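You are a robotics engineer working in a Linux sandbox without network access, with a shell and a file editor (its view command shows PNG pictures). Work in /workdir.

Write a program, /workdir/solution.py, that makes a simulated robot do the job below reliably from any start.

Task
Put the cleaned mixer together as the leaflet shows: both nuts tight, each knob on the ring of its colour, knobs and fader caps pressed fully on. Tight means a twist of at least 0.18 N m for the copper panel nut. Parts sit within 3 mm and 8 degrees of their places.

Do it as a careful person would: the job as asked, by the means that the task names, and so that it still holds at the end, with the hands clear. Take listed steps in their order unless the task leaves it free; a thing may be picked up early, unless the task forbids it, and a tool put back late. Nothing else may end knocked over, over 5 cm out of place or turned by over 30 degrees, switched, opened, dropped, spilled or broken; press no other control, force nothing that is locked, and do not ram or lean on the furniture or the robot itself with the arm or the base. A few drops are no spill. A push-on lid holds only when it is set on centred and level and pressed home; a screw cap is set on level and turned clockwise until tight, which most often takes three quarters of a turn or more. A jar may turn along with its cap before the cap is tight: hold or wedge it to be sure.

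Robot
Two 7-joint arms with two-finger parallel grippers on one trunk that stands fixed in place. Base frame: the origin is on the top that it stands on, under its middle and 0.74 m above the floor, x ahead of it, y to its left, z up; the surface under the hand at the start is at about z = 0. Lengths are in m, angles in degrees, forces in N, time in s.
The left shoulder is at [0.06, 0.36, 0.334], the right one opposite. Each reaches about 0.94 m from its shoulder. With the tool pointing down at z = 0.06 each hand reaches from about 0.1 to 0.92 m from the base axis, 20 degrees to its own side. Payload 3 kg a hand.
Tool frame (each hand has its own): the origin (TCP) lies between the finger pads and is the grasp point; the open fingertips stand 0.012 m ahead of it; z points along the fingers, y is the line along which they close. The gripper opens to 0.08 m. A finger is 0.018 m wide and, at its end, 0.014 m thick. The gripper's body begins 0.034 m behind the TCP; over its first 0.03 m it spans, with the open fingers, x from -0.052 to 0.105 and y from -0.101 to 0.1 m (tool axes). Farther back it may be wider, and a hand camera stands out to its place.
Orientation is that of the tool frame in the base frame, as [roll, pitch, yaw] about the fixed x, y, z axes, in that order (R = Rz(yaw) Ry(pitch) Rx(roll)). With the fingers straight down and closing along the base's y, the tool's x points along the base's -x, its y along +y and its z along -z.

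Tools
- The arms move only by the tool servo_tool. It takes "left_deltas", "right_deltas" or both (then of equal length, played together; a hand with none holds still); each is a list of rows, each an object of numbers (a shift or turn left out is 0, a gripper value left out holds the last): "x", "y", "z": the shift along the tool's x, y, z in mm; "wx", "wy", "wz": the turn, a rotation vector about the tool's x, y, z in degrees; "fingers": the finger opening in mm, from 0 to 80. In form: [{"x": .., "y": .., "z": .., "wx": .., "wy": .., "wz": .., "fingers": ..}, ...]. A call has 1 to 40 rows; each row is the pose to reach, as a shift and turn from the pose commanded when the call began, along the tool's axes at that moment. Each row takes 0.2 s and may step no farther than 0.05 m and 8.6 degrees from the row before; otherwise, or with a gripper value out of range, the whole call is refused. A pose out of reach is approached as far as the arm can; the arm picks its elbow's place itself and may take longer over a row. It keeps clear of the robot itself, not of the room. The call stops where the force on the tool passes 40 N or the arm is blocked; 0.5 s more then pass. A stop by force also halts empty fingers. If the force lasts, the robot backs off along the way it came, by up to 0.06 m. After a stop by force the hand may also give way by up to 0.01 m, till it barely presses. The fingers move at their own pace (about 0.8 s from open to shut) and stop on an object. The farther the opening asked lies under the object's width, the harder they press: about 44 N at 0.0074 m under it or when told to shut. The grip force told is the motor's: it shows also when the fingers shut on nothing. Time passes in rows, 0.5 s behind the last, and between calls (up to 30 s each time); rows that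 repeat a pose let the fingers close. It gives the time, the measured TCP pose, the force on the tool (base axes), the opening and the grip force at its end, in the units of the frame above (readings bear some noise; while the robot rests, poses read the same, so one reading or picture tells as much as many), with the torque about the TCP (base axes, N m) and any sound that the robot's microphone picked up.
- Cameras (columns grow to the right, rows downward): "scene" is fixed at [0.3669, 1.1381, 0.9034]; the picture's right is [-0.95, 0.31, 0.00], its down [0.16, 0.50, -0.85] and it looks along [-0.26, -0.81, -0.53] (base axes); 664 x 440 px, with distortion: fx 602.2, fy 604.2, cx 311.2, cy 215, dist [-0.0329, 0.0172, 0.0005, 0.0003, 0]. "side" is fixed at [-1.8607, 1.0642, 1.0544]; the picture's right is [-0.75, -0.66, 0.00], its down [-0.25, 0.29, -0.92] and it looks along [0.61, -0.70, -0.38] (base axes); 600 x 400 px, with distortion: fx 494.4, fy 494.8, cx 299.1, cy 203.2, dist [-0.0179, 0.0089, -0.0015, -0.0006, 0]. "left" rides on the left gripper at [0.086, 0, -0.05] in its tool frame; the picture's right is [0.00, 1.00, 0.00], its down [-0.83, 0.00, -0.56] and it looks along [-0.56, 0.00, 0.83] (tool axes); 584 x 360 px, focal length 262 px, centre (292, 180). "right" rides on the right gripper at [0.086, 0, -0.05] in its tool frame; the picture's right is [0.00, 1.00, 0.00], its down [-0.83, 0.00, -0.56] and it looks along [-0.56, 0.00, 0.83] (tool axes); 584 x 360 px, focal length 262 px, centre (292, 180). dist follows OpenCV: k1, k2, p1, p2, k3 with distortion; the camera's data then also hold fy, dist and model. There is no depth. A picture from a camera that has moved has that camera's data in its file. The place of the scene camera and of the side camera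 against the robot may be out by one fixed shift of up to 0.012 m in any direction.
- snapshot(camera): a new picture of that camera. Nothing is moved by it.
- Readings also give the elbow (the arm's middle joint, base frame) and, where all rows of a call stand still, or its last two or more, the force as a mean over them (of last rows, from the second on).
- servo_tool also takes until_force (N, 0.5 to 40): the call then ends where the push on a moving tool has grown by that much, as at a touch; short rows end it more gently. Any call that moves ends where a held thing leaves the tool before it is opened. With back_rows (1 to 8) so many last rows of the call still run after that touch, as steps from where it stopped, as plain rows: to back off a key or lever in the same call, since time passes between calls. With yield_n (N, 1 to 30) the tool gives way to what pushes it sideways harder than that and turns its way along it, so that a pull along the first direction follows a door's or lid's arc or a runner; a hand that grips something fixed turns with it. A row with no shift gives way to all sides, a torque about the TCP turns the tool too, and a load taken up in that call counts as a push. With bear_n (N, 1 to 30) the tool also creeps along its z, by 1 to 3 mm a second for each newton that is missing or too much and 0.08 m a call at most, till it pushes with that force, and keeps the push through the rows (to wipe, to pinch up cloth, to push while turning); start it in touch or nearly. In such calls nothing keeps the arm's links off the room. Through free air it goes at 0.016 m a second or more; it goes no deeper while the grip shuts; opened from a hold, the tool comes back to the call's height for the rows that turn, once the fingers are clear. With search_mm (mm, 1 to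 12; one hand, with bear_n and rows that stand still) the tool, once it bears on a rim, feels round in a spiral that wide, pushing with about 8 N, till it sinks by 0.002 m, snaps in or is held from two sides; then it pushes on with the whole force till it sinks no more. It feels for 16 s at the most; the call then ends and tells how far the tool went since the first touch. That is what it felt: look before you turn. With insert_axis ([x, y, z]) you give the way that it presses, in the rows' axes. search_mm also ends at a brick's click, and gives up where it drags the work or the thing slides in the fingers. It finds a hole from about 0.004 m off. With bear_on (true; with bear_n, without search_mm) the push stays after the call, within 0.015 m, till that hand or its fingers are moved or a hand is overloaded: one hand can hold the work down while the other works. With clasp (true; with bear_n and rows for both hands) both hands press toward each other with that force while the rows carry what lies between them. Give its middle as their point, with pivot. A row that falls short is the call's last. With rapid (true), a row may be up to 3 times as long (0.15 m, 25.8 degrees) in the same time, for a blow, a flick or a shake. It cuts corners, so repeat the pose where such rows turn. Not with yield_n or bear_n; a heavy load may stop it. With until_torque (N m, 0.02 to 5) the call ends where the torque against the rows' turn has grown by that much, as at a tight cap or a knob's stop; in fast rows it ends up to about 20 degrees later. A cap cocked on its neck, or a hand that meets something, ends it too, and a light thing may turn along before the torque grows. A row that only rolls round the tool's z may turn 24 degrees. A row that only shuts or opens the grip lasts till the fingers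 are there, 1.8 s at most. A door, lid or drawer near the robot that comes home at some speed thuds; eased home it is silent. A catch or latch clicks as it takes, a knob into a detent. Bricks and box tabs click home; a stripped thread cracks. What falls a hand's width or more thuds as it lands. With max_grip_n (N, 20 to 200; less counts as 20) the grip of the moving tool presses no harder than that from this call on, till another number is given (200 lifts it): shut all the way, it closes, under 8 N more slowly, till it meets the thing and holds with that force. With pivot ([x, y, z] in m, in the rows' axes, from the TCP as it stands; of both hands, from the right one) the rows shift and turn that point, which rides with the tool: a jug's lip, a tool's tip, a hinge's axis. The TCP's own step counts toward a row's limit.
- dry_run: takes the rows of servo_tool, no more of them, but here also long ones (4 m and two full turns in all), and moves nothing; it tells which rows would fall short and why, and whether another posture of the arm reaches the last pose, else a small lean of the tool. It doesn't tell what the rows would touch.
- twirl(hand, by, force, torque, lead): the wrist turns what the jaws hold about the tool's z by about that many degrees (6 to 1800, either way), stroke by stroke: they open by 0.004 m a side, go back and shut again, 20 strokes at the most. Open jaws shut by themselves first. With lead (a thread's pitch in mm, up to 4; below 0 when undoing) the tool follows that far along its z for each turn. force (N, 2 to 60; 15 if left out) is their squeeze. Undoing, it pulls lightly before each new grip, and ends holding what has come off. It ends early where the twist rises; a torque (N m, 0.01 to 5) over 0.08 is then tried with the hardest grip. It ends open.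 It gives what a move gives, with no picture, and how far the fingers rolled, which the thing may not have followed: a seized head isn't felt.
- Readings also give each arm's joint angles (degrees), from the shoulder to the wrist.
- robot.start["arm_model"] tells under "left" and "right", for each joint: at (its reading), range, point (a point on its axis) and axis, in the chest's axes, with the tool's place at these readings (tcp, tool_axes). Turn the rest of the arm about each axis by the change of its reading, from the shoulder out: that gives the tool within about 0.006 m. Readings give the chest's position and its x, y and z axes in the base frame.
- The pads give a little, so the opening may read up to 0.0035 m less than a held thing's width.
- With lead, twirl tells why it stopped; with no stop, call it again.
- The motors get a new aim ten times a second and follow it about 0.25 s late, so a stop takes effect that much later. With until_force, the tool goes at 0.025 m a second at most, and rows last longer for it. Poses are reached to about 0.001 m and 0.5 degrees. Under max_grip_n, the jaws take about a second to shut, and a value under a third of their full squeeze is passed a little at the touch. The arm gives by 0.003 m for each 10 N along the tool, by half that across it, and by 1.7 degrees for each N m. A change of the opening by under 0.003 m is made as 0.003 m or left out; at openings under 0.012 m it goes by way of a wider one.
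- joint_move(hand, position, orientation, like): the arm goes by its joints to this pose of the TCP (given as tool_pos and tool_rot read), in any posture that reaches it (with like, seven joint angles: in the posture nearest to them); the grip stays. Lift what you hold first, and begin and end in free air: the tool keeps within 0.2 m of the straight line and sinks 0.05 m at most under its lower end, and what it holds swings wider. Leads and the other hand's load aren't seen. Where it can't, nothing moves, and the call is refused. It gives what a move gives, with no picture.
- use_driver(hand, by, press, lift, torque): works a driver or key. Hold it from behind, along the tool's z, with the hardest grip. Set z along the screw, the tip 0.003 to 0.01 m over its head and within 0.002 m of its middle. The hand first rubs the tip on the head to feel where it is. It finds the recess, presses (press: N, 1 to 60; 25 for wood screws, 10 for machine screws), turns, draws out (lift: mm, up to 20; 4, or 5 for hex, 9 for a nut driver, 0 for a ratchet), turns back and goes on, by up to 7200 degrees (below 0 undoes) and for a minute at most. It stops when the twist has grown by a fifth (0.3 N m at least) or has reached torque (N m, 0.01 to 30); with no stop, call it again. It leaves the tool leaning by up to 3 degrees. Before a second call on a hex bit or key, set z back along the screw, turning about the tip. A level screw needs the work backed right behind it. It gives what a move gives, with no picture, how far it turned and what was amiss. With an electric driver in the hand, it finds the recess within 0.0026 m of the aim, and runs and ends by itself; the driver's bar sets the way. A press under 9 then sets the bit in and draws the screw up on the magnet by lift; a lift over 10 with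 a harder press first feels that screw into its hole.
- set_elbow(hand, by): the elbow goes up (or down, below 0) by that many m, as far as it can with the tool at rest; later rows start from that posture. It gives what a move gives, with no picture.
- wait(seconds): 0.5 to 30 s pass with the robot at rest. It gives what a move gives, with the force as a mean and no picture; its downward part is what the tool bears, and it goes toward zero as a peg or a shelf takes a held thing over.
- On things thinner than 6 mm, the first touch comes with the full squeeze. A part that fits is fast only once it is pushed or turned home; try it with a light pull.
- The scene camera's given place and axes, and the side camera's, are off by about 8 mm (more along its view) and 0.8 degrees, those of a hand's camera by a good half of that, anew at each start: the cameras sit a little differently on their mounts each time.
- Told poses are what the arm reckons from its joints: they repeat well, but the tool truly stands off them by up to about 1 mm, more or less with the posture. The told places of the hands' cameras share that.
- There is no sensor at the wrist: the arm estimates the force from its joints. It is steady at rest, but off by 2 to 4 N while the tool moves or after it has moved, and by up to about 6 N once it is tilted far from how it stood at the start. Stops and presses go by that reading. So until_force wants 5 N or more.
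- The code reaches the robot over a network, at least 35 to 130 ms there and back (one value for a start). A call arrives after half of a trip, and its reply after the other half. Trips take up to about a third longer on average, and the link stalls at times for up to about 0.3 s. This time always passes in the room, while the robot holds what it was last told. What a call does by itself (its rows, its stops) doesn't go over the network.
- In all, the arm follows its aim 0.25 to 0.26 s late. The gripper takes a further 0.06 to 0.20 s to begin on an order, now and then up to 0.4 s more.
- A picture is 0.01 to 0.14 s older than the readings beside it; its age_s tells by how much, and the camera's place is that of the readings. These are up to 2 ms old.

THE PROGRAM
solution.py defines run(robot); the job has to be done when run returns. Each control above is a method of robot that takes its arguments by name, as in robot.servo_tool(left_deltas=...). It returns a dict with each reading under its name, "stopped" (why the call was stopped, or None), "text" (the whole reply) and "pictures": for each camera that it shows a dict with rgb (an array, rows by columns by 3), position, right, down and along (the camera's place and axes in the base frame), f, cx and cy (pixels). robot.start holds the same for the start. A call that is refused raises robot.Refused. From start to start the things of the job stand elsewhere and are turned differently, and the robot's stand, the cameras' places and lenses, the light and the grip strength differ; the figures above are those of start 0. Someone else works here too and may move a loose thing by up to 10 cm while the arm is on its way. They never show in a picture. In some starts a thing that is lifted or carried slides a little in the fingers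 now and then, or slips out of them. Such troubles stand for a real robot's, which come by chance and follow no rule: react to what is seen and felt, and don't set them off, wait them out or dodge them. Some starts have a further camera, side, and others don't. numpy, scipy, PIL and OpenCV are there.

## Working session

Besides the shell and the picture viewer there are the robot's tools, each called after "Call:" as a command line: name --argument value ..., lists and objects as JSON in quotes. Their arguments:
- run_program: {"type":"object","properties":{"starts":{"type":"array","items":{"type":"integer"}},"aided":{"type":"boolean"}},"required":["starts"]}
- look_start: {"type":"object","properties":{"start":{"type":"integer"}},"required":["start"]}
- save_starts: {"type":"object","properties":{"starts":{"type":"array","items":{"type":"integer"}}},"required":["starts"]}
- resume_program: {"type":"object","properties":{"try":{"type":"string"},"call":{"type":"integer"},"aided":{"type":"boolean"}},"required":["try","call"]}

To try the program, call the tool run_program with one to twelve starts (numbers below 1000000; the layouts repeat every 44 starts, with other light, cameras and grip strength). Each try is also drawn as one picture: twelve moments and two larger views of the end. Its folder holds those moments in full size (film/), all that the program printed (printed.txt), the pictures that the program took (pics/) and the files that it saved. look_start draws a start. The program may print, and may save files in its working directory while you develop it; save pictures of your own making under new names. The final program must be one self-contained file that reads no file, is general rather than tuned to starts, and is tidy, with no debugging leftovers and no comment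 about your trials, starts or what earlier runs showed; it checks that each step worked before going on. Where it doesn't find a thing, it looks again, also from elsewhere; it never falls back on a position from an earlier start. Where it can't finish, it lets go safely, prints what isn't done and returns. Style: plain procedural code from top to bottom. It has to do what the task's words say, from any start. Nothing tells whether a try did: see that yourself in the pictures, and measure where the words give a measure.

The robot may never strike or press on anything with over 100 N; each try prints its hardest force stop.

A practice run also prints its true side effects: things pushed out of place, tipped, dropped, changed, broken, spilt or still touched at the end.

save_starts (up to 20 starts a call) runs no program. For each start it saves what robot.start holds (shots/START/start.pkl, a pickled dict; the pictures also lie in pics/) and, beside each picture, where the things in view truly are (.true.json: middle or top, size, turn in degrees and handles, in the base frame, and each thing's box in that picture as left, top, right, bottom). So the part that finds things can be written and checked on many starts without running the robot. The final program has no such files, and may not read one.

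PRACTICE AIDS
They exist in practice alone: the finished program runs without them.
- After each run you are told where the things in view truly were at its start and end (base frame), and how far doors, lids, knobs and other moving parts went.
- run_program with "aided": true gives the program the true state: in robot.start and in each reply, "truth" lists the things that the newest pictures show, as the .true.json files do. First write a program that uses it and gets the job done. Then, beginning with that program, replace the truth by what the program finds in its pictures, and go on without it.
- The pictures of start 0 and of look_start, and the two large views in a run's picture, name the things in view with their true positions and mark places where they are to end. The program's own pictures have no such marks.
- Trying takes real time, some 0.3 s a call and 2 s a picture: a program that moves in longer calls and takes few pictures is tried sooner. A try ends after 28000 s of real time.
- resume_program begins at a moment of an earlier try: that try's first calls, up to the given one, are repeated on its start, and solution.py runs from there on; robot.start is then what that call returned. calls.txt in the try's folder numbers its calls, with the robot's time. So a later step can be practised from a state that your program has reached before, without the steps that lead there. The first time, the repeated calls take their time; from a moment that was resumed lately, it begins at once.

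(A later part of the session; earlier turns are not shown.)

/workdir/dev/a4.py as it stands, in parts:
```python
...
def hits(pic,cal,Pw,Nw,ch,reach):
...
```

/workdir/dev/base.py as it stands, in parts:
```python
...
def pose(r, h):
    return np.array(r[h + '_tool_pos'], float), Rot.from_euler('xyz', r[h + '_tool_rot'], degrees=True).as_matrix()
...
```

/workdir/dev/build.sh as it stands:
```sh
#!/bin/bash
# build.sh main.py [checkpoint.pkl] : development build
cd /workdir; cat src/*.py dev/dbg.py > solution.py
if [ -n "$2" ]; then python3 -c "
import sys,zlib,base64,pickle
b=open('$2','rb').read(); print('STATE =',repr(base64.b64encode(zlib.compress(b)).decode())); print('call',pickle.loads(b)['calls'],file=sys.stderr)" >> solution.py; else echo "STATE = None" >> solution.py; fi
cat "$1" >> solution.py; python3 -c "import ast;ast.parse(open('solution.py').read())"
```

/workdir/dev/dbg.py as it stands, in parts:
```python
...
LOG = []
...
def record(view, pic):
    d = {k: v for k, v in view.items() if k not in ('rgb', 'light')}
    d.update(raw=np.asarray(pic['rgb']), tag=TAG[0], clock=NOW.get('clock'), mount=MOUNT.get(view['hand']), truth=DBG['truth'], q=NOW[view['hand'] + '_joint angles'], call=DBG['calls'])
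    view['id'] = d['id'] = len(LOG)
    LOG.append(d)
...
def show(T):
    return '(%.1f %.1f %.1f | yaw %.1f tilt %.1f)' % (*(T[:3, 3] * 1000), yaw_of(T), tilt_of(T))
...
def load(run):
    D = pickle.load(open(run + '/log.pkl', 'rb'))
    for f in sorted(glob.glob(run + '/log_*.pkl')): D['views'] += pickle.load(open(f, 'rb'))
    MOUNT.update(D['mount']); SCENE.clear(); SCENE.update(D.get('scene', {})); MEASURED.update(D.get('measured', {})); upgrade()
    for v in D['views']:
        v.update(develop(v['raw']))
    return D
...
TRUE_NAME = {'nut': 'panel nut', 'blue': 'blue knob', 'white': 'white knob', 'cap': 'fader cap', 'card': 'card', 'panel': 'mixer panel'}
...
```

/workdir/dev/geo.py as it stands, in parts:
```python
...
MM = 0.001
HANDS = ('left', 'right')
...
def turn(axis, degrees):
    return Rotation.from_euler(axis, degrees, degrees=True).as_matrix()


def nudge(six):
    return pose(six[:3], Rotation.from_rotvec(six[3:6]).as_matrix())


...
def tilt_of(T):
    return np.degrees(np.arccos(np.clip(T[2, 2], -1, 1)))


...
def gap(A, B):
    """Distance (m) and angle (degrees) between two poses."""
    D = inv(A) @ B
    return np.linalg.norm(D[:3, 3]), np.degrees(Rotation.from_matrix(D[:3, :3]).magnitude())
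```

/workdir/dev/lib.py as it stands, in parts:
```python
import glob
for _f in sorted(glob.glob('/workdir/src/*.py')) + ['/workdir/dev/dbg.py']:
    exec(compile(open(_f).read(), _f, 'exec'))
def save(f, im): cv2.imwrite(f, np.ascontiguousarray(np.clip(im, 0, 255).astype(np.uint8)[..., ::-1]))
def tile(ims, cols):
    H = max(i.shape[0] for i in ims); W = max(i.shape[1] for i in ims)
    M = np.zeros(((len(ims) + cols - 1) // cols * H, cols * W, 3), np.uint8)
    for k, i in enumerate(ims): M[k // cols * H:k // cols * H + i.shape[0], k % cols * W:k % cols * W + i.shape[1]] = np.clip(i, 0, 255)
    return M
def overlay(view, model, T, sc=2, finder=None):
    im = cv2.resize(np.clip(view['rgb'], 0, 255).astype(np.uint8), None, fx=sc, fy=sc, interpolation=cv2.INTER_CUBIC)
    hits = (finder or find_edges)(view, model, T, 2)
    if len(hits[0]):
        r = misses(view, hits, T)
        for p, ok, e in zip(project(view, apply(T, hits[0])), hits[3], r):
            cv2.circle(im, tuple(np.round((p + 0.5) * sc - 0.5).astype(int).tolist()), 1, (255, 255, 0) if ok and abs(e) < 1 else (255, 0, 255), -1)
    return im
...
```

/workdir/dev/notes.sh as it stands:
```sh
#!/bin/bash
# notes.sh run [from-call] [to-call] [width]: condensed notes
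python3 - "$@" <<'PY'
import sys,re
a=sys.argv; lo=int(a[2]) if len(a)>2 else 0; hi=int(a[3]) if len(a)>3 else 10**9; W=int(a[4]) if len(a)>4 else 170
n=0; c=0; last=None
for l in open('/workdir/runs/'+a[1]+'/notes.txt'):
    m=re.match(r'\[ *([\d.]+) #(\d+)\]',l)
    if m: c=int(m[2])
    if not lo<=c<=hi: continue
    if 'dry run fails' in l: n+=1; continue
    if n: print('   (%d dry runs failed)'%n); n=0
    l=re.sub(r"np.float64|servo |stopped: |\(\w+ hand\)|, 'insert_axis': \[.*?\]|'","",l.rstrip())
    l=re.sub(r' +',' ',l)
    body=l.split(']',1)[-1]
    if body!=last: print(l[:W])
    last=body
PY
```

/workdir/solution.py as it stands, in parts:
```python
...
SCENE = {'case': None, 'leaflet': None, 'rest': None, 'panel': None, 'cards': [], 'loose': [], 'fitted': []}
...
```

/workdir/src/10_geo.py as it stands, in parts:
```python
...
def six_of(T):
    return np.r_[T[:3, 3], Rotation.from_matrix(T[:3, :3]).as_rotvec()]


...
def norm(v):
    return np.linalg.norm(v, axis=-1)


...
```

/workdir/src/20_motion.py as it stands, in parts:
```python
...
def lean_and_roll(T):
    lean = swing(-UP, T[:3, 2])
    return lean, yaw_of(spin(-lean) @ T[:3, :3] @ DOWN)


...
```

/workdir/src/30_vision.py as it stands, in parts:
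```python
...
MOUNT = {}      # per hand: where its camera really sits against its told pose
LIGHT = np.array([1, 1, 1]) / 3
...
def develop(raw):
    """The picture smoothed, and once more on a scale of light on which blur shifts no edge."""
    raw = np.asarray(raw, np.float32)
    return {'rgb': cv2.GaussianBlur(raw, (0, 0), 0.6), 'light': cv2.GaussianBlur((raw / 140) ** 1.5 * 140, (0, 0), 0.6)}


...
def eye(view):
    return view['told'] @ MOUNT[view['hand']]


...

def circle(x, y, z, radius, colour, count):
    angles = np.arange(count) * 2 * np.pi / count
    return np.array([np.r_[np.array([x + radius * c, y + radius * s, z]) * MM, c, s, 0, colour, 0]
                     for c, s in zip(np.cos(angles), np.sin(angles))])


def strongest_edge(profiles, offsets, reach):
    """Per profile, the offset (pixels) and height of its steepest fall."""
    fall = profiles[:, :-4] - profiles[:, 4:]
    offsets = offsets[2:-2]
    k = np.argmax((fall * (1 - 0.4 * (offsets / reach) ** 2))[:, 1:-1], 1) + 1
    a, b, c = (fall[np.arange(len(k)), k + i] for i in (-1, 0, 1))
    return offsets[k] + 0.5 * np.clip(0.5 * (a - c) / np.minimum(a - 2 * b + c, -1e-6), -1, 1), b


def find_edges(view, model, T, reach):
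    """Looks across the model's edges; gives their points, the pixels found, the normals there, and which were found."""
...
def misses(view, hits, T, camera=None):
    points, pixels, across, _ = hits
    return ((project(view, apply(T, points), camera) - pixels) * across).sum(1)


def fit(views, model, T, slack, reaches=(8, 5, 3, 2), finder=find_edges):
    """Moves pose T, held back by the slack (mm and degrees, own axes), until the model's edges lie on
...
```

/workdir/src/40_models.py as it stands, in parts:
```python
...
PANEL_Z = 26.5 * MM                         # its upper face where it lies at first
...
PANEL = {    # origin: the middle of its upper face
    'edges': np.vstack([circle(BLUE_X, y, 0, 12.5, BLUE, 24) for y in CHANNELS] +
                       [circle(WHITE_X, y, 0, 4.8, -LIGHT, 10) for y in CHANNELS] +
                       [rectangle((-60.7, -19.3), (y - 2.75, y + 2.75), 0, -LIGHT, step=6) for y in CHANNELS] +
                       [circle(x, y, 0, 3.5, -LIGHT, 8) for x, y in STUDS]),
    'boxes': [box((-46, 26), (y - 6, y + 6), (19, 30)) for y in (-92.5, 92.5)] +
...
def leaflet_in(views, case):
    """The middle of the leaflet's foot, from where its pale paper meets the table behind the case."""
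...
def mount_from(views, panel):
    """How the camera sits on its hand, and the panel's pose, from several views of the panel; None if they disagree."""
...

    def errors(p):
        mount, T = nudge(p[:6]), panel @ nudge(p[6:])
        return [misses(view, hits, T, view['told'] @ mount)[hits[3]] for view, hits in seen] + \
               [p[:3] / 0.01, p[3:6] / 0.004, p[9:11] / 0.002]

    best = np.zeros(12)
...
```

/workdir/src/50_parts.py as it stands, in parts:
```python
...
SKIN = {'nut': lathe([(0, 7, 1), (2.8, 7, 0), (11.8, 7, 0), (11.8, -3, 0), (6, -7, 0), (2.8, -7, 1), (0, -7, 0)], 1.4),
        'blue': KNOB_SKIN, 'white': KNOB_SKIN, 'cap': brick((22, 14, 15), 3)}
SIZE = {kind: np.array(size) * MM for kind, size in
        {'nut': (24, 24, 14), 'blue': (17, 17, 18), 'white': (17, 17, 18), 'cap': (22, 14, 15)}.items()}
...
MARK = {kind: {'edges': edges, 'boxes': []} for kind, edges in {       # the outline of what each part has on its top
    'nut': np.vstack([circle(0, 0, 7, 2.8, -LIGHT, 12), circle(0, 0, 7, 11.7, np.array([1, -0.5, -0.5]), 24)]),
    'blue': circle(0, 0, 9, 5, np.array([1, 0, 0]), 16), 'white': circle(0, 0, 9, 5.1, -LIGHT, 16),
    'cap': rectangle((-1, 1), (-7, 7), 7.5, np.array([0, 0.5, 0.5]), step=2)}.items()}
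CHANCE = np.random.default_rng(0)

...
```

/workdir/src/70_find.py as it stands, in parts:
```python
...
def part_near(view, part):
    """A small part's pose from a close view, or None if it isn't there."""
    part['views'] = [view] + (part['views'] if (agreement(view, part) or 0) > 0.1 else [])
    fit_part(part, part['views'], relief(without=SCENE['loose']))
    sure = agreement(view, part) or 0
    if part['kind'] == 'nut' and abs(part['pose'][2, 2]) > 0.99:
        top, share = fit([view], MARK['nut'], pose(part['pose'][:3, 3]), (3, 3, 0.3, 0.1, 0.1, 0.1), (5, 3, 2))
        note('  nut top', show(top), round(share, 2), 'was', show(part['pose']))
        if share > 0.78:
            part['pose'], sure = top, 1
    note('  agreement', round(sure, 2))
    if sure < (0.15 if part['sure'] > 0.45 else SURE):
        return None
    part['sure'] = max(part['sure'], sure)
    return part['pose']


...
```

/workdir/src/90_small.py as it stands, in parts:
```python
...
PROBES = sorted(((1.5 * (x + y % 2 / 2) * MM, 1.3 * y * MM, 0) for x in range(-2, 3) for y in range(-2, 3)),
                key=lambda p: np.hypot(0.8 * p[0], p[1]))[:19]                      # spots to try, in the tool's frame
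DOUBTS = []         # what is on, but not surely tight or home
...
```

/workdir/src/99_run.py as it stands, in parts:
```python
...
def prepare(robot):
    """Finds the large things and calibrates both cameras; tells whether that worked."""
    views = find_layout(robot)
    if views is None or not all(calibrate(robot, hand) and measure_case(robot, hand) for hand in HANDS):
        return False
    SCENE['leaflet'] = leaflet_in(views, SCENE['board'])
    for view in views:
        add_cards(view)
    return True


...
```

```bash
cd /workdir && python3 - <<'E'
f='src/99_run.py'; s=open(f).read()
s=s.replace("""    SCENE['leaflet'] = leaflet_in(views, SCENE['board'])
""","""    if gap(SCENE['board'], SCENE['case'])[0] < 0.015:
        SCENE['board'] = SCENE['case']
    SCENE['leaflet'] = leaflet_in(views, SCENE['board'])
""")
open(f,'w').write(s)
E
dev/build.sh dev/empty.py runs/015_start9/cp_step0.pkl; tail -3 runs/015_start9/calls.txt | cut -c1-150
```

```text
639 1108.9 s snapshot
640 1110.1 s servo_tool
641 1114.9 s servo_tool
call 142
```

Call:
resume_program --try "015_start9" --call 142 --aided true

```text
start 9: the program ran to its end; ended at 906 s after 307 calls; force stops 0; side effects: none; picture: runs/017_start9/film.png
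truly, at the start (base frame, m): channel card middle [0.42, -0.17, 0.031], turned -90.0 degrees; channel card middle [0.42, -0.245, 0.031], turned 90.0 degrees; channel card middle [0.442, -0.41, 0.03], turned 4.0 degrees; mixer panel middle [0.41, 0.26, 0.04], turned -90.0 degrees; copper panel nut middle [0.245, -0.124, 0.019], turned -12.0 degrees; copper panel nut middle [0.268, 0.085, 0.019], turned -97.0 degrees; blue knob middle [0.278, 0.012, 0.021], turned 88.0 degrees; white knob middle [0.264, 0.179, 0.021], turned 98.0 degrees; fader cap middle [0.244, -0.018, 0.02], turned -65.0 degrees; blue knob middle [0.261, -0.308, 0.021], turned 38.0 degrees; white knob middle [0.244, 0.138, 0.021], turned -166.0 degrees; fader cap middle [0.179, -0.265, 0.008], turned -111.0 degrees; blue knob middle [0.275, 0.326, 0.021], turned 146.0 degrees; white knob middle [0.192, 0.068, 0.009], turned -177.0 degrees; fader cap middle [0.26, -0.379, 0.02], turned -60.0 degrees; mixer leaflet middle [0.64, 0.002, 0.133], turned -92.0 degrees
truly, at the end (base frame, m): channel card middle [0.416, 0.055, 0.049], turned -90.0 degrees; channel card middle [0.416, 0.001, 0.049], turned -90.0 degrees; channel card middle [0.415, -0.053, 0.049], turned -90.0 degrees; mixer panel middle [0.416, 0.001, 0.068], turned -90.0 degrees; copper panel nut middle [0.482, 0.091, 0.062], turned 106.0 degrees; copper panel nut middle [0.48, -0.091, 0.062], turned -129.0 degrees; blue knob middle [0.453, -0.054, 0.065], turned 114.0 degrees; white knob middle [0.419, 0.001, 0.065], turned 67.0 degrees; fader cap middle [0.375, -0.053, 0.064], turned -91.0 degrees; blue knob middle [0.454, 0.055, 0.065], turned 155.0 degrees; white knob middle [0.418, -0.053, 0.065], turned 113.0 degrees;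 fader cap middle [0.376, 0.055, 0.064], turned -91.0 degrees; blue knob middle [0.454, 0.0, 0.065], turned 23.0 degrees; white knob middle [0.419, 0.055, 0.065], turned 156.0 degrees; fader cap middle [0.376, 0.001, 0.064], turned 90.0 degrees; door lever middle [0.664, 0.761, 0.281], turned to -0.0 degrees (shut 0.0, open 40.0)
truly, parts that move: door lever turns from 0 (shut) to 40 (open) degrees: -0 at the start, -0 to -0 on the way, -0 at the end
The mixer is put together.
```

```bash
cd /workdir; dev/notes.sh 017_start9 0 999 150 | grep -v -E "grasp |CHECKP|gripped|inspect|agreement|touch pos" | sed -E 's/the torque grew by the amount asked/TQ/' | cut -c1-140
```

```text
[ 250.8 #145] nut top (268.1 84.8 19.1 | yaw -0.0 tilt 0.0) 0.81 was (268.2 84.8 19.0 | yaw -41.8 tilt 0.0)
[ 262.3 #152] mixer (415.5 -0.3 30.4 | yaw 0.2 tilt 0.1) 0.92
[ 262.3 #152] in hand nut [ 0.11 -0.11 0.61] 0.71 TRUE-est [0.4 0.2 0.1] tilt 0/0
[ 270.9 #157] rests at 6.3 [0. 0.]
[ 274.1 #159] [right] 8 {} None pos [481.5 -91.1 74.8] F [-1.9, -0.9, 5.5] M [0.06, -0.13, 0.05] w 0.0228 26.2
[ 275.8 #160] pulled up 0.0
[ 374.6 #183] [right] 20 {until_torque: 0.2} row 3 : TQ pos [481.5 -91.4 68.8] F [-1.0, 0.5, 3.0] M [0.05, -0.18, 0.1
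[ 375.8 #184] tight at round 6
[ 392.3 #192] nut top (244.4 -123.2 18.9 | yaw -0.0 tilt 0.0) 1.0 was (244.5 -123.2 19.0 | yaw 28.2 tilt 0.0)
[ 405.3 #199] mixer (414.3 0.6 28.7 | yaw -0.5 tilt 0.2) 0.89
[ 405.3 #199] in hand nut [ 0.01 -0.06 -1. ] 0.46 TRUE-est [0.7 0. 1.6] tilt 0/0
[ 413.9 #204] rests at 6.3 [0. 0.]
[ 417.1 #206] [left] 8 {} None pos [480.7 90.3 74.5] F [-1.9, -3.4, 3.4] M [0.06, -0.06, 0.09] w 0.0228 25.8
[ 418.4 #207] pulled up 0.0
[ 517.6 #231] [left] 20 {until_torque: 0.2} row 3 : TQ pos [481. 91.1 67.9] F [-0.8, 1.2, 0.2] M [0.05, -0.13, -0.09]
[ 518.8 #232] tight at round 6
[ 535.6 #244] mixer (414.8 0.8 28.9 | yaw -0.7 tilt 0.1) 0.99
[ 535.6 #244] in hand blue [ 0.01 0.01 -1.09] 1.0 TRUE-est [2.2 0.1 1. ] tilt 0/0
[ 543.6 #249] rests at 11.7 [0. 0.]
[ 548.2 #252] rests at 11.5 [-1.5 0. ]
[ 553.1 #254] rests at 1.1 [1.5 0. ]
[ 554.7 #255] [left] 5 {bear_n: 20} None pos [450.9 -55.2 71.5] F [-5.5, 5.9, 21.1] M [-0.15, -0.09, 0.19] w 0.0152 26.2
[ 554.7 #255] text: heard: snap
[ 554.7 #255] pressed to -1.0 [heard: snap]
[ 587.9 #271] mixer (415.2 0.3 30.4 | yaw -0.2 tilt 0.2) 0.98
[ 587.9 #271] in hand blue [-0.02 -0.02 0.31] 1.0 TRUE-est [ 1.4 -0.5 -0.9] tilt 1/0
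[ 595.2 #276] rests at 12.0 [0. 0.]
[ 600.0 #279] rests at 11.8 [-1.5 0. ]
[ 605.2 #281] rests at 1.0 [1.5 0. ]
[ 606.8 #282] [right] 5 {bear_n: 20} None pos [452.4 1. 72.2] F [-4.7, -3.1, 20.7] M [0.04, -0.21, 0.08] w 0.0152 25.8
[ 606.8 #282] text: heard: snap
[ 606.8 #282] pressed to -0.7 [heard: snap]
[ 638.7 #297] mixer (414.5 1.2 28.8 | yaw -0.6 tilt 0.1) 0.97
[ 638.7 #297] in hand blue [ 0.04 0.24 -1.5 ] 1.0 TRUE-est [ 2.4 -0.1 1.2] tilt 0/0
[ 646.6 #302] rests at 12.3 [0. 0.]
[ 651.0 #305] rests at 12.4 [-1.5 0. ]
[ 656.3 #307] rests at 1.4 [1.5 0. ]
[ 657.9 #308] [left] 5 {bear_n: 20} None pos [451. 55.4 73.1] F [-7.2, 3.6, 20.0] M [0.02, -0.25, 0.1] w 0.015 25.8
[ 657.9 #308] text: heard: snap
[ 657.9 #308] pressed to 0.3 [heard: snap]
[ 687.6 #323] mixer (415.1 0.3 30.1 | yaw -0.2 tilt 0.1) 0.98
[ 687.6 #323] in hand white [ 0.04 -0.14 -0.04] 0.69 TRUE-est [ 0.6 -0.3 0.5] tilt 0/0
[ 696.5 #327] rests at 1.0 [0. 0.]
[ 698.0 #328] [right] 5 {bear_n: 20} None pos [417.8 -54.6 73.3] F [-4.8, -4.4, 18.7] M [-0.01, -0.02, 0.03] w 0.0154 26.8
[ 699.6 #329] [right] 5 {bear_n: 28} None pos [417.8 -54.5 70.3] F [-4.9, -7.8, 29.8] M [0.08, 0.05, 0.03] w 0.0152 26.6
[ 699.6 #329] text: heard: snap
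[ 699.6 #329] pressed to -3.1 [heard: snap]
[ 718.0 #341] mixer (415.3 0.4 30.2 | yaw -0.1 tilt 0.1) 0.98
[ 718.0 #341] in hand white [-0.05 -0.08 0.79] 0.44 TRUE-est [ 0.9 0.2 -0.8] tilt 0/0
[ 725.0 #346] rests at 12.9 [0. 0.]
[ 729.6 #349] rests at 12.7 [-1.5 0. ]
[ 734.7 #351] rests at 2.0 [1.5 0. ]
[ 736.3 #352] [right] 5 {bear_n: 20} None pos [418.4 1.2 72.6] F [-4.7, -2.9, 18.7] M [-0.06, -0.3, 0.21] w 0.0152 25.8
[ 736.3 #352] text: heard: snap
[ 736.3 #352] pressed to 0.7 [heard: snap]
[ 754.6 #364] mixer (415.2 0.7 30.5 | yaw -0.1 tilt 0.1) 0.99
[ 754.6 #364] in hand white [-0.05 -0.3 0.52] 0.44 TRUE-est [ 0.2 0.1 -0.6] tilt 0/0
[ 763.2 #368] rests at 1.8 [0. 0.]
[ 764.8 #369] [right] 5 {bear_n: 20} None pos [418.8 56.3 73.7] F [-5.8, -7.1, 19.6] M [-0.02, 0.0, 0.1] w 0.0154 26.4
[ 766.4 #370] [right] 5 {bear_n: 28} None pos [419.1 56.1 69.6] F [-5.0, -9.3, 29.1] M [0.0, 0.01, 0.13] w 0.0152 25.3
[ 766.4 #370] text: heard: snap
[ 766.4 #370] pressed to -3.1 [heard: snap]
[ 783.8 #382] mixer (415.1 0.3 30.4 | yaw -0.3 tilt 0.2) 1.0
[ 783.8 #382] in hand cap [-0.01 0. -0.02] 1.0 TRUE-est [-0.2 0.3 -0.4] tilt 0/0 dyaw -0
[ 792.2 #386] rests at 0.6 [0. 0.]
[ 793.8 #387] [right] 5 {bear_n: 20} None pos [374.7 -54.5 71.3] F [-5.4, -4.4, 19.6] M [-0.12, 0.1, 0.1] w 0.0136 25.9
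[ 793.8 #387] text: heard: snap
[ 793.8 #387] pressed to -0.6 [heard: snap]
[ 828.6 #403] mixer (415.0 0.7 29.1 | yaw -0.7 tilt 0.1) 0.98
[ 828.6 #403] in hand cap [-0.01 0. -0.91] 1.0 TRUE-est [ 1.6 -0.8 0.2] tilt 1/0 dyaw 0
[ 837.9 #408] rests at 1.4 [0. 0.]
[ 839.5 #409] [left] 5 {bear_n: 20} None pos [374.7 1. 71.5] F [-9.7, 5.0, 21.0] M [0.11, -0.05, 0.22] w 0.0136 26.2
[ 839.5 #409] text: heard: snap
[ 839.5 #409] pressed to 0.2 [heard: snap]
   (1 dry runs failed)
[ 856.7 #421] set down cap (310 -181 29.9 yaw -90 pitch -24) cost 10
[ 881.3 #436] mixer (414.5 0.7 28.9 | yaw -0.6 tilt 0.2) 1.0
[ 881.3 #436] in hand cap [-0.18 0.02 -1.2 ] 0.89 TRUE-est [ 0.5 -0.7 0.2] tilt 1/0 dyaw -0
[ 889.5 #440] rests at 1.1 [0. 0.]
[ 891.0 #441] [left] 5 {bear_n: 20} None pos [375.4 55.9 71.6] F [-6.1, 5.2, 19.4] M [-0.07, -0.08, 0.14] w 0.0214 26.0
[ 891.0 #441] text: heard: snap
[ 891.0 #441] pressed to -0.3 [heard: snap]
[ 899.8 #447] mixer (415.1 1.4 28.7 | yaw -0.6 tilt 0.2) 0.97
[ 899.8 #447] on? nut (66, -91) [((0.94), (1.0)), ((0.81), (1.4))]
[ 899.8 #447] on? nut (66, 91) [((0.72), (1.2)), ((0.86), (1.3))]
[ 899.8 #447] on? blue (38, -55) [((1.0), (1.5)), ((1.0), (1.7))]
[ 899.8 #447] on? blue (38, 0) [((1.0), (0.2)), ((1.0), (0.4))]
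[ 899.8 #447] on? blue (38, 55) [((1.0), (1.2)), ((1.0), (1.5))]
[ 899.8 #447] on? white (3, -55) [((1.0), (1.3)), ((1.0), (1.2))]
[ 899.8 #447] on? white (3, 0) [((1.0), (0.5)), ((0.94), (0.3))]
[ 899.8 #447] on? white (3, 55) [((1.0), (1.1)), ((0.94), (1.2))]
[ 899.8 #447] on? cap (-40, -55) [((0.89), (0.9)), ((0.89), (0.9))]
[ 899.8 #447] on? cap (-40, 0) [((0.89), (1.1)), ((0.89), (0.5))]
[ 899.8 #447] on? cap (-40, 55) [((0.94), (0.9)), ((0.89), (0.9))]
[ 906.0 #449] END [] []
```

```bash
cd /workdir && cat > dev/a35.py <<'E'
exec(open('dev/lib.py').read())
import sys
D=load('runs/'+sys.argv[1]); ims=[]
for v in D['views']:
    if 'held' in v:
        kind=v['kind']; E=v['tool']@v['held']
        T,share=fit([v],MARK[kind],E,(0.3,0.3,3,0.1,0.1,0.1))
        T2,share2=fit([v],MARK[kind],E,(1,1,3,0.1,0.1,0.1),(8,5,3,2,2))
        print(v['call'],kind,v['hand'],(T-E)[:3,3]/MM,round(share,2),(T2-E)[:3,3]/MM,round(share2,2))
        if share<0.75: ims.append(overlay(v,MARK[kind],T,4)[240*4:345*4,230*4:354*4])
    elif v['tag'] in SKIN and v['truth']:
        kind=v['tag']
        for t in v['truth']:
            c=np.array(t['centre'])
            if t['name'].endswith(TRUE_NAME[kind]) and t['tilt']<3 and norm((c-v['tool'][:3,3])[:2])<0.01 and c[2]<0.03:
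                T,share=fit([v],MARK[kind],pose((*c[:2],round(c[2]/.012-.6)*.012+SIZE[kind][2]/2),turn('z',t['yaw']+90)),(3,3,0.1,0.1,0.1,5),(5,3,2))
                print('    inspect',v['call'],kind,v['hand'],'yaw %.0f'%lean_and_roll(v['tool'])[1],show(T),round(share,2),'true-est',(c-T[:3,3])/MM)
if ims: save('pics/a.png',tile(ims[:6],3))
E
python3 dev/a35.py 017_start9; dev/notes.sh 017_start9 0 999 150 | grep inspect | cut -c1-130
```

```text
    inspect 145 nut right yaw 60 (268.2 84.8 19.0 | yaw -7.0 tilt 0.0) 0.78 true-est [-0.16  0.16 -0.01]
152 nut right [ 0.11 -0.11  0.61] 0.71 [ 0.15 -0.15  0.64] 0.68
    inspect 192 nut left yaw -90 (244.4 -123.1 19.0 | yaw 78.0 tilt 0.0) 1.0 true-est [ 0.57 -0.94 -0.  ]
199 nut left [ 0.01 -0.06 -1.  ] 0.46 [-0.36 -0.56 -0.61] 0.54
    inspect 237 blue left yaw -30 (276.2 12.7 21.0 | yaw 178.0 tilt 0.0) 1.0 true-est [ 1.83 -0.74  0.  ]
244 blue left [ 0.01  0.01 -1.09] 1.0 [ 0.03  0.02 -1.11] 1.0
    inspect 264 blue right yaw 120 (275.5 325.7 21.0 | yaw -124.0 tilt 0.0) 1.0 true-est [-0.53  0.31 -0.  ]
271 blue right [-0.02 -0.02  0.31] 1.0 [-0.17 -0.03  0.4 ] 1.0
    inspect 290 blue left yaw -120 (261.7 -306.3 21.0 | yaw 128.0 tilt 0.0) 1.0 true-est [-0.72 -1.66  0.  ]
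297 blue left [ 0.04  0.24 -1.5 ] 1.0 [ 0.22  0.25 -1.6 ] 1.0
    inspect 316 white right yaw 90 (244.4 137.6 21.0 | yaw -75.9 tilt 0.0) 1.0 true-est [-0.37  0.35  0.01]
323 white right [ 0.04 -0.14 -0.04] 0.69 [ 0.93 -0.29 -0.53] 0.88
    inspect 334 white right yaw 30 (263.8 178.6 21.0 | yaw -171.2 tilt 0.0) 1.0 true-est [0.17 0.38 0.01]
341 white right [-0.05 -0.08  0.79] 0.44 [-0.48 -0.07  1.03] 0.38
    inspect 357 white right yaw 15 (191.7 67.9 9.0 | yaw -86.8 tilt 0.0) 0.94 true-est [0.33 0.06 0.01]
364 white right [-0.05 -0.3   0.52] 0.44 [-0.56 -0.37  0.79] 0.44
    inspect 375 cap right yaw 25 (244.8 -18.2 19.5 | yaw 25.0 tilt 0.0) 0.94 true-est [-0.77  0.22  0.5 ]
382 cap right [-0.01  0.   -0.02] 1.0 [-0.1  -0.    0.03] 1.0
    inspect 395 cap left yaw -149 (260.8 -378.4 19.5 | yaw 30.0 tilt 0.0) 0.89 true-est [-0.77 -0.56  0.5 ]
403 cap left [-0.01  0.   -0.91] 1.0 [-0.11  0.   -0.86] 1.0
    inspect 415 cap left yaw -111 (178.7 -263.5 7.5 | yaw -21.1 tilt 0.0) 1.0 true-est [ 0.31 -1.47  0.51]
    inspect 429 cap left yaw -90 (310.6 -180.8 19.5 | yaw 0.5 tilt 0.0) 1.0 true-est [ 0.37 -1.22  0.5 ]
436 cap left [-0.18  0.02 -1.2 ] 0.89 [-0.17  0.17 -1.15] 0.89
[ 250.8 #145] inspect nut (268.1 84.8 19.1 | yaw -0.0 tilt 0.0) TRUE-est [-0.1 0.2 -0.1] tilt 0/0
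[ 392.3 #192] inspect nut (244.4 -123.2 18.9 | yaw -0.0 tilt 0.0) TRUE-est [ 0.6 -0.8 0.1] tilt 0/0
[ 524.7 #237] inspect blue (276.1 12.8 21.0 | yaw -14.2 tilt 0.0) TRUE-est [ 1.9 -0.8 -0. ] tilt 0/0
[ 574.7 #264] inspect blue (275.9 324.9 21.0 | yaw 45.7 tilt 0.0) TRUE-est [-0.9 1.1 -0. ] tilt 0/0
[ 625.5 #290] inspect blue (261.8 -306.3 21.0 | yaw 7.1 tilt 0.0) TRUE-est [-0.8 -1.7 -0. ] tilt 0/0
[ 675.6 #316] inspect white (244.3 137.5 21.0 | yaw 8.6 tilt 0.0) TRUE-est [-0.3 0.5 -0. ] tilt 0/0
[ 706.9 #334] inspect white (263.6 178.6 21.0 | yaw 11.0 tilt 0.0) TRUE-est [ 0.4 0.4 -0. ] tilt 0/0
[ 743.3 #357] inspect white (191.5 67.9 9.0 | yaw 7.0 tilt 0.0) TRUE-est [ 0.5 0.1 -0. ] tilt 0/0
[ 773.2 #375] inspect cap (244.6 -18.1 19.5 | yaw 25.1 tilt 0.0) TRUE-est [-0.6 0.1 0.5] tilt 0/0 dyaw -0
[ 813.8 #395] inspect cap (260.8 -378.3 19.5 | yaw 30.2 tilt 0.0) TRUE-est [-0.8 -0.7 0.5] tilt 0/0 dyaw -0
[ 848.2 #415] inspect cap (178.6 -263.3 7.5 | yaw -21.7 tilt 0.0) TRUE-est [ 0.4 -1.7 0.5] tilt 0/0 dyaw 1
[ 870.0 #429] inspect cap (310.7 -180.6 19.5 | yaw -0.2 tilt 0.0) TRUE-est [ 0.3 -1.4 0.5] tilt 0/0 dyaw 1
```

View /workdir/pics/a.png

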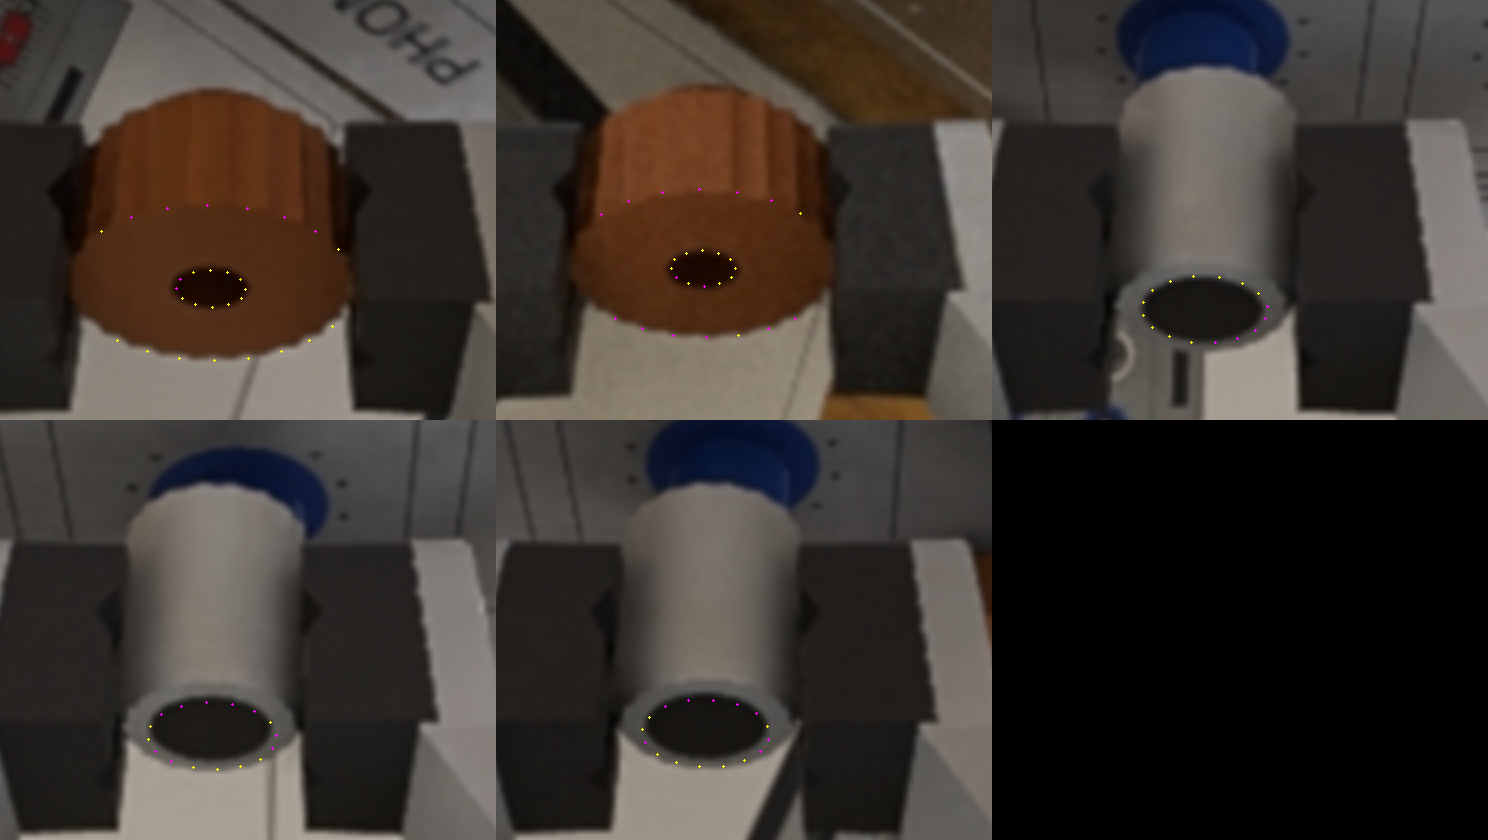

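```bash
cd /workdir && python3 - <<'E'
exec(open('dev/edit.py').read()) if False else None
open('dev/edit.py','w').write('''def sub(f, a, b, n=1):
    s = open(f).read()
    assert s.count(a) >= 1, (f, a)
    open(f, 'w').write(s.replace(a, b) if n == 0 else s.replace(a, b, n))
def cut(f, start, end, new):
    s = open(f).read(); i = s.index(start); j = s.index(end, i) if end else len(s)
    open(f, 'w').write(s[:i] + new + s[j:])
''')
exec(open('dev/edit.py').read())
cut('src/30_vision.py','def circle','def strongest_edge','''def circle(x, y, z, radius, colour, count, wall=0.0):
    """With a negative radius the normals point inwards."""
    angles = np.arange(count) * 2 * np.pi / count
    return np.array([np.r_[np.array([x + radius * c, y + radius * s, z]) * MM, c, s, 0, colour, wall * MM]
                     for c, s in zip(np.cos(angles), np.sin(angles))])


''')
cut('src/50_parts.py',"    'nut': np.vstack([circle(0, 0, 7, 2.8","    'cap': rectangle","""    'nut': circle(0, 0, 7, 2.8, -LIGHT, 14), 'blue': circle(0, 0, 9, 5, np.array([1, 0, 0]), 16),
    'white': circle(0, 0, 9, -5.1, LIGHT, 28, wall=-1),
""")
sub('src/50_parts.py',"CHANCE = np.random","""NUT_FACES = {angle: {'edges': np.vstack([MARK['nut']['edges'], circle(0, 0, z, 11.7, np.array([1, -0.5, -0.5]), 20)]), 'boxes': []}
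             for angle, z in ((0, 7), (180, 3))}                       # its hole and rim, upright and upside down
CHANCE = np.random""")
cut('src/70_find.py',"        top, share = fit([view], MARK['nut']","    note('  agreement'","""        fits = [(*fit([view], face, pose(part['pose'][:3, 3]), (3, 3, 0.3, 0.1, 0.1, 0.1), (5, 3, 2)), angle) for angle, face in NUT_FACES.items()]
        T, share, angle = max(fits, key=lambda r: r[1])
        note('  nut faces', [(round(r[1], 2), r[2]) for r in fits], 'was', show(part['pose']))
        if share > 0.7:
            part['pose'], sure = T @ pose(rot=turn('x', angle)), 1
""")
sub('src/40_models.py',"""    def errors(p):
        mount, T = nudge(p[:6]), panel @ nudge(p[6:])
        return [misses(view, hits, T, view['told'] @ mount)[hits[3]] for view, hits in seen] + \\
               [p[:3] / 0.01, p[3:6] / 0.004, p[9:11] / 0.002]
""","""    on_strips = abs(panel[2, 3] - PANEL_Z) < 8 * MM and tilt_of(panel) < 2.5

    def errors(p):
        mount, T = nudge(p[:6]), panel @ nudge(p[6:])
        return [misses(view, hits, T, view['told'] @ mount)[hits[3]] for view, hits in seen] + \\
               [p[:3] / 0.01, p[3:6] / 0.004, p[9:11] / 0.002, [on_strips * (T[2, 3] - PANEL_Z) / 0.00003]]
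""")
sub('src/90_small.py',"key=lambda p: np.hypot(0.8 * p[0], p[1]))","key=lambda p: np.hypot(0.8 * p[0], p[1]) - 0.01 * p[0])")
E
cat > dev/a36.py <<'E'
exec(open('dev/lib.py').read())
def note(*a): pass
for run in ('015_start9','015_start15','013_start4','013_start19','013_start9'):
    D=load('runs/'+run); old=dict(MOUNT); V=D['views']
    for h in HANDS:
        vs=[v for v in V[:24] if v['hand']==h and abs(norm(eye(v)[:3,3]-SCENE['rest'][:3,3])-0.21)<0.03][:4]
        MOUNT[h]=np.eye(4); r=mount_from(vs,SCENE['rest']); 
        if not r: print(run,h,len(vs),'fail'); MOUNT[h]=old[h]; continue
        MOUNT[h]=r[0]
        res=[np.median(np.abs(misses(v,find_edges(v,PANEL,r[1],2),r[1]))) for v in vs]
        print(run,h,'old',six_of(old[h])*[1e3,1e3,1e3,57,57,57],'new',six_of(r[0])*[1e3,1e3,1e3,57,57,57],show(r[1]),np.array(res))
    if run=='015_start9': new9=dict(MOUNT)
D=load('runs/017_start9'); old=dict(MOUNT)
for v in D['views']:
    for name,M in (('old',old),('new',new9)):
        MOUNT.update(M)
        if 'held' in v:
            kind=v['kind']; E=v['tool']@v['held']
            T,share=fit([v],MARK[kind],E,(0.3,0.3,3,0.1,0.1,0.1))
            print(name,'hand',kind,v['hand'],(T-E)[:3,3]/MM,round(share,2),end='\n' if name=='new' else ' | ')
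        elif v['tag'] in SKIN and v['truth']:
            kind=v['tag']
            for t in v['truth']:
                c=np.array(t['centre'])
                if t['name'].endswith(TRUE_NAME[kind]) and t['tilt']<3 and norm((c-v['tool'][:3,3])[:2])<0.01 and c[2]<0.03:
                    T,share=fit([v],MARK[kind],pose((*c[:2],round(c[2]/.012-.6)*.012+SIZE[kind][2]/2),turn('z',t['yaw']+90)),(3,3,0.1,0.1,0.1,5),(5,3,2))
                    print(name,'inspect',kind,v['hand'],round(share,2),((c-T[:3,3])@turn('z',lean_and_roll(v['tool'])[1]))[:2]/MM,end='\n' if name=='new' else ' | ')
E
python3 dev/a36.py
```

```text
015_start9 left old [ 3.8  -3.53 -0.92 -0.25  0.08  0.11] new [ 3.81 -2.89 -2.07 -0.19  0.07  0.07] (409.2 259.8 26.5 | yaw -0.3 tilt 0.2) [0.16 0.15 0.14 0.12]
015_start9 right old [ 4.01 -0.94  4.83 -0.38 -0.2  -0.02] new [ 4.03 -0.77  4.9  -0.32 -0.2  -0.03] (410.0 259.8 26.5 | yaw 0.1 tilt 0.2) [0.12 0.13 0.1  0.09]
015_start15 left old [-2.25  1.41 -4.36 -0.22 -0.31  0.  ] new [-2.41  0.97 -3.16 -0.22 -0.27 -0.02] (409.8 159.9 26.5 | yaw 0.4 tilt 0.3) [0.14 0.14 0.19 0.13]
015_start15 right old [ 0.85  1.54  3.56  0.26  0.23 -0.01] new [ 0.87  1.56  3.06  0.22  0.23 -0.  ] (409.9 160.6 26.5 | yaw -0.1 tilt 0.2) [0.21 0.16 0.15 0.16]
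013_start4 left old [ 5.34 -0.91 -4.26  0.01  0.14  0.06] new [ 5.34 -1.07 -3.95  0.    0.15  0.07] (410.1 259.9 26.5 | yaw 0.4 tilt 0.1) [0.16 0.13 0.11 0.12]
013_start4 right old [ 0.17 -2.1  -4.81  0.11  0.04 -0.08] new [ 0.13 -2.21 -4.66  0.09  0.04 -0.08] (411.1 259.9 26.5 | yaw -0.1 tilt 0.0) [0.15 0.31 0.16 0.16]
013_start19 left old [  2.18   3.86 -16.31  -0.04   0.15   0.19] new [  2.18   3.86 -16.31  -0.04   0.15   0.19] (409.8 260.6 26.7 | yaw 0.4 tilt 0.0) [0.12 0.15 0.11 0.1 ]
013_start19 right old [ 3.24 -0.12 -4.2   0.51  0.06  0.3 ] new [ 3.22 -0.16 -4.2   0.5   0.06  0.31] (409.6 259.9 26.4 | yaw 0.1 tilt 0.1) [0.14 0.13 0.12 0.16]
013_start9 left old [ 3.86 -3.5  -1.03 -0.25  0.06  0.08] new [ 3.96 -3.01 -2.07 -0.22  0.03  0.14] (409.2 259.7 26.5 | yaw -0.3 tilt 0.2) [0.19 0.16 0.13 0.13]
013_start9 right old [ 4.04 -0.87  5.06 -0.35 -0.2   0.01] new [ 4.05 -0.75  4.94 -0.33 -0.2   0.01] (410.0 259.8 26.5 | yaw 0.1 tilt 0.2) [0.13 0.14 0.14 0.16]
old inspect nut right 0.93 [0.   0.25] | new inspect nut right 1.0 [-0.06  0.24]
old hand nut right [-0.07  0.01  0.57] 0.64 | new hand nut right [-0.08  0.01  0.62] 0.64
old inspect nut left 1.0 [0.83 0.62] | new inspect nut left 1.0 [0.1 0.7]
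old hand nut left [-0.09  0.01 -0.89] 0.79 | new hand nut left [-0.08  0.    0.23] 0.86
old inspect blue left 1.0 [1.95 0.27] | new inspect blue left 1.0 [1.17 0.32]
old hand blue left [ 0.01  0.01 -1.09] 1.0 | new hand blue left [0.01 0.03 0.04] 1.0
old inspect blue right 1.0 [0.53 0.3 ] | new inspect blue right 1.0 [0.47 0.29]
old hand blue right [-0.02 -0.02  0.31] 1.0 | new hand blue right [-0.02 -0.02  0.36] 0.94
old inspect blue left 1.0 [1.8  0.21] | new inspect blue left 1.0 [1.05 0.27]
old hand blue left [ 0.04  0.24 -1.5 ] 1.0 | new hand blue left [ 0.05  0.27 -0.37] 1.0
old inspect white right 1.0 [0.08 0.4 ] | new inspect white right 1.0 [0.02 0.4 ]
old hand white right [ 0.03 -0.31  0.03] 1.0 | new hand white right [ 0.03 -0.29  0.07] 1.0
old inspect white right 1.0 [0.05 0.24] | new inspect white right 1.0 [-0.01  0.23]
old hand white right [ 0.03 -0.17  0.27] 1.0 | new hand white right [ 0.04 -0.15  0.32] 1.0
old inspect white right 0.93 [0.08 0.05] | new inspect white right 0.93 [0.03 0.04]
old hand white right [ 0.02 -0.27 -0.02] 1.0 | new hand white right [ 0.03 -0.25  0.03] 1.0
old inspect cap right 0.94 [-0.61  0.53] | new inspect cap right 0.94 [-0.67  0.52]
old hand cap right [-0.01  0.   -0.02] 1.0 | new hand cap right [-0.01 -0.    0.02] 1.0
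old inspect cap left 0.89 [0.95 0.09] | new inspect cap left 0.94 [0.18 0.28]
old hand cap left [-0.01  0.   -0.91] 1.0 | new hand cap left [-0.   -0.    0.21] 1.0
old inspect cap left 1.0 [1.26 0.81] | new inspect cap left 1.0 [0.55 0.9 ]
old inspect cap left 1.0 [1.22 0.36] | new inspect cap left 1.0 [0.52 0.42]
old hand cap left [-0.18  0.02 -1.2 ] 0.89 | new hand cap left [-0.16  0.02 -0.09] 0.89
```

```bash
cd /workdir && python3 - <<'E'
exec(open('dev/edit.py').read())
sub('src/50_parts.py',"'nut': circle(0, 0, 7, 2.8, -LIGHT, 14)","'nut': circle(0, 0, 7, 3, -LIGHT, 14)")
cut('src/70_find.py',"    if part['kind'] == 'nut' and abs(","    note('  agreement'","""    options = []
    if part['kind'] == 'nut' and abs(part['pose'][2, 2]) > 0.99:
        options = NUT_FACES.items()
    elif part['kind'] != 'cap' and part['pose'][2, 2] > 0.99:
        options = [(0, MARK[part['kind']])]
    best = 0.7
    for angle, face in options:
        T, share = fit([view], face, pose(part['pose'][:3, 3]), (3, 3, 0.1, 0.1, 0.1, 0.1), (5, 3, 2))
        note('  face', angle, round(share, 2), (T - part['pose'])[:2, 3] / MM, 'tilt was %.0f' % tilt_of(part['pose']))
        if share > best:
            part['pose'], sure, best = pose(T[:3, 3], turn('x', angle)), 1, share
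""")
sub('dev/dbg.py',"d.update(raw=np.asarray(pic['rgb']),","d.update(jpg=cv2.imencode('.jpg', np.asarray(pic['rgb'])[..., ::-1], [cv2.IMWRITE_JPEG_QUALITY, 97, cv2.IMWRITE_JPEG_SAMPLING_FACTOR, cv2.IMWRITE_JPEG_SAMPLING_FACTOR_444])[1],")
sub('dev/dbg.py',"        v.update(develop(v['raw']))","        if 'jpg' in v: v['raw'] = cv2.imdecode(v['jpg'], 1)[..., ::-1].copy()\n        v.update(develop(v['raw']))")
E
python3 dev/a36.py | grep nut; ls runs/017_start9; du -sh runs/017_start9 runs; python3 - <<'E'
exec(open('/workdir/dev/lib.py').read())
D=load('/workdir/runs/015_start15')
v=D['views'][41]
record.__globals__['NOW'].update({'left_joint angles':0}); record(dict(v),{'rgb':v['raw']}); print(len(LOG[-1]['jpg']))
SCENE['loose']=[]
p={'kind':'nut','pose':pose((0.1857,-0.1213,0.007)),'views':[],'sure':0.51}
print(show(part_near(v,p)))
E
dev/build.sh dev/empty.py
```

```text
old inspect nut right 1.0 [-0.08  0.2 ] | new inspect nut right 1.0 [-0.13  0.19]
old hand nut right [ 0.07 -0.18  0.53] 1.0 | new hand nut right [ 0.07 -0.17  0.58] 1.0
old inspect nut left 1.0 [0.83 0.63] | new inspect nut left 1.0 [0.09 0.68]
old hand nut left [-0.01 -0.07 -0.89] 1.0 | new hand nut left [-0.02 -0.06  0.23] 1.0
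calls.txt
cp_cards.pkl
cp_final.pkl
cp_step0.pkl
cp_step1.pkl
cp_step10.pkl
cp_step2.pkl
cp_step3.pkl
cp_step4.pkl
cp_step5.pkl
cp_step6.pkl
cp_step7.pkl
cp_step8.pkl
cp_step9.pkl
cp_survey.pkl
film
film.png
log.pkl
notes.txt
pics
printed.txt
solution.py
28M	runs/017_start9
407M	runs
101611
  face 0 1.0 [-0.36  0.2 ] tilt was 180
  face 180 0.5 [-0.22 -0.08] tilt was 0
  agreement 1
(183.4 -121.1 7.0 | yaw 0.0 tilt 0.0)
```

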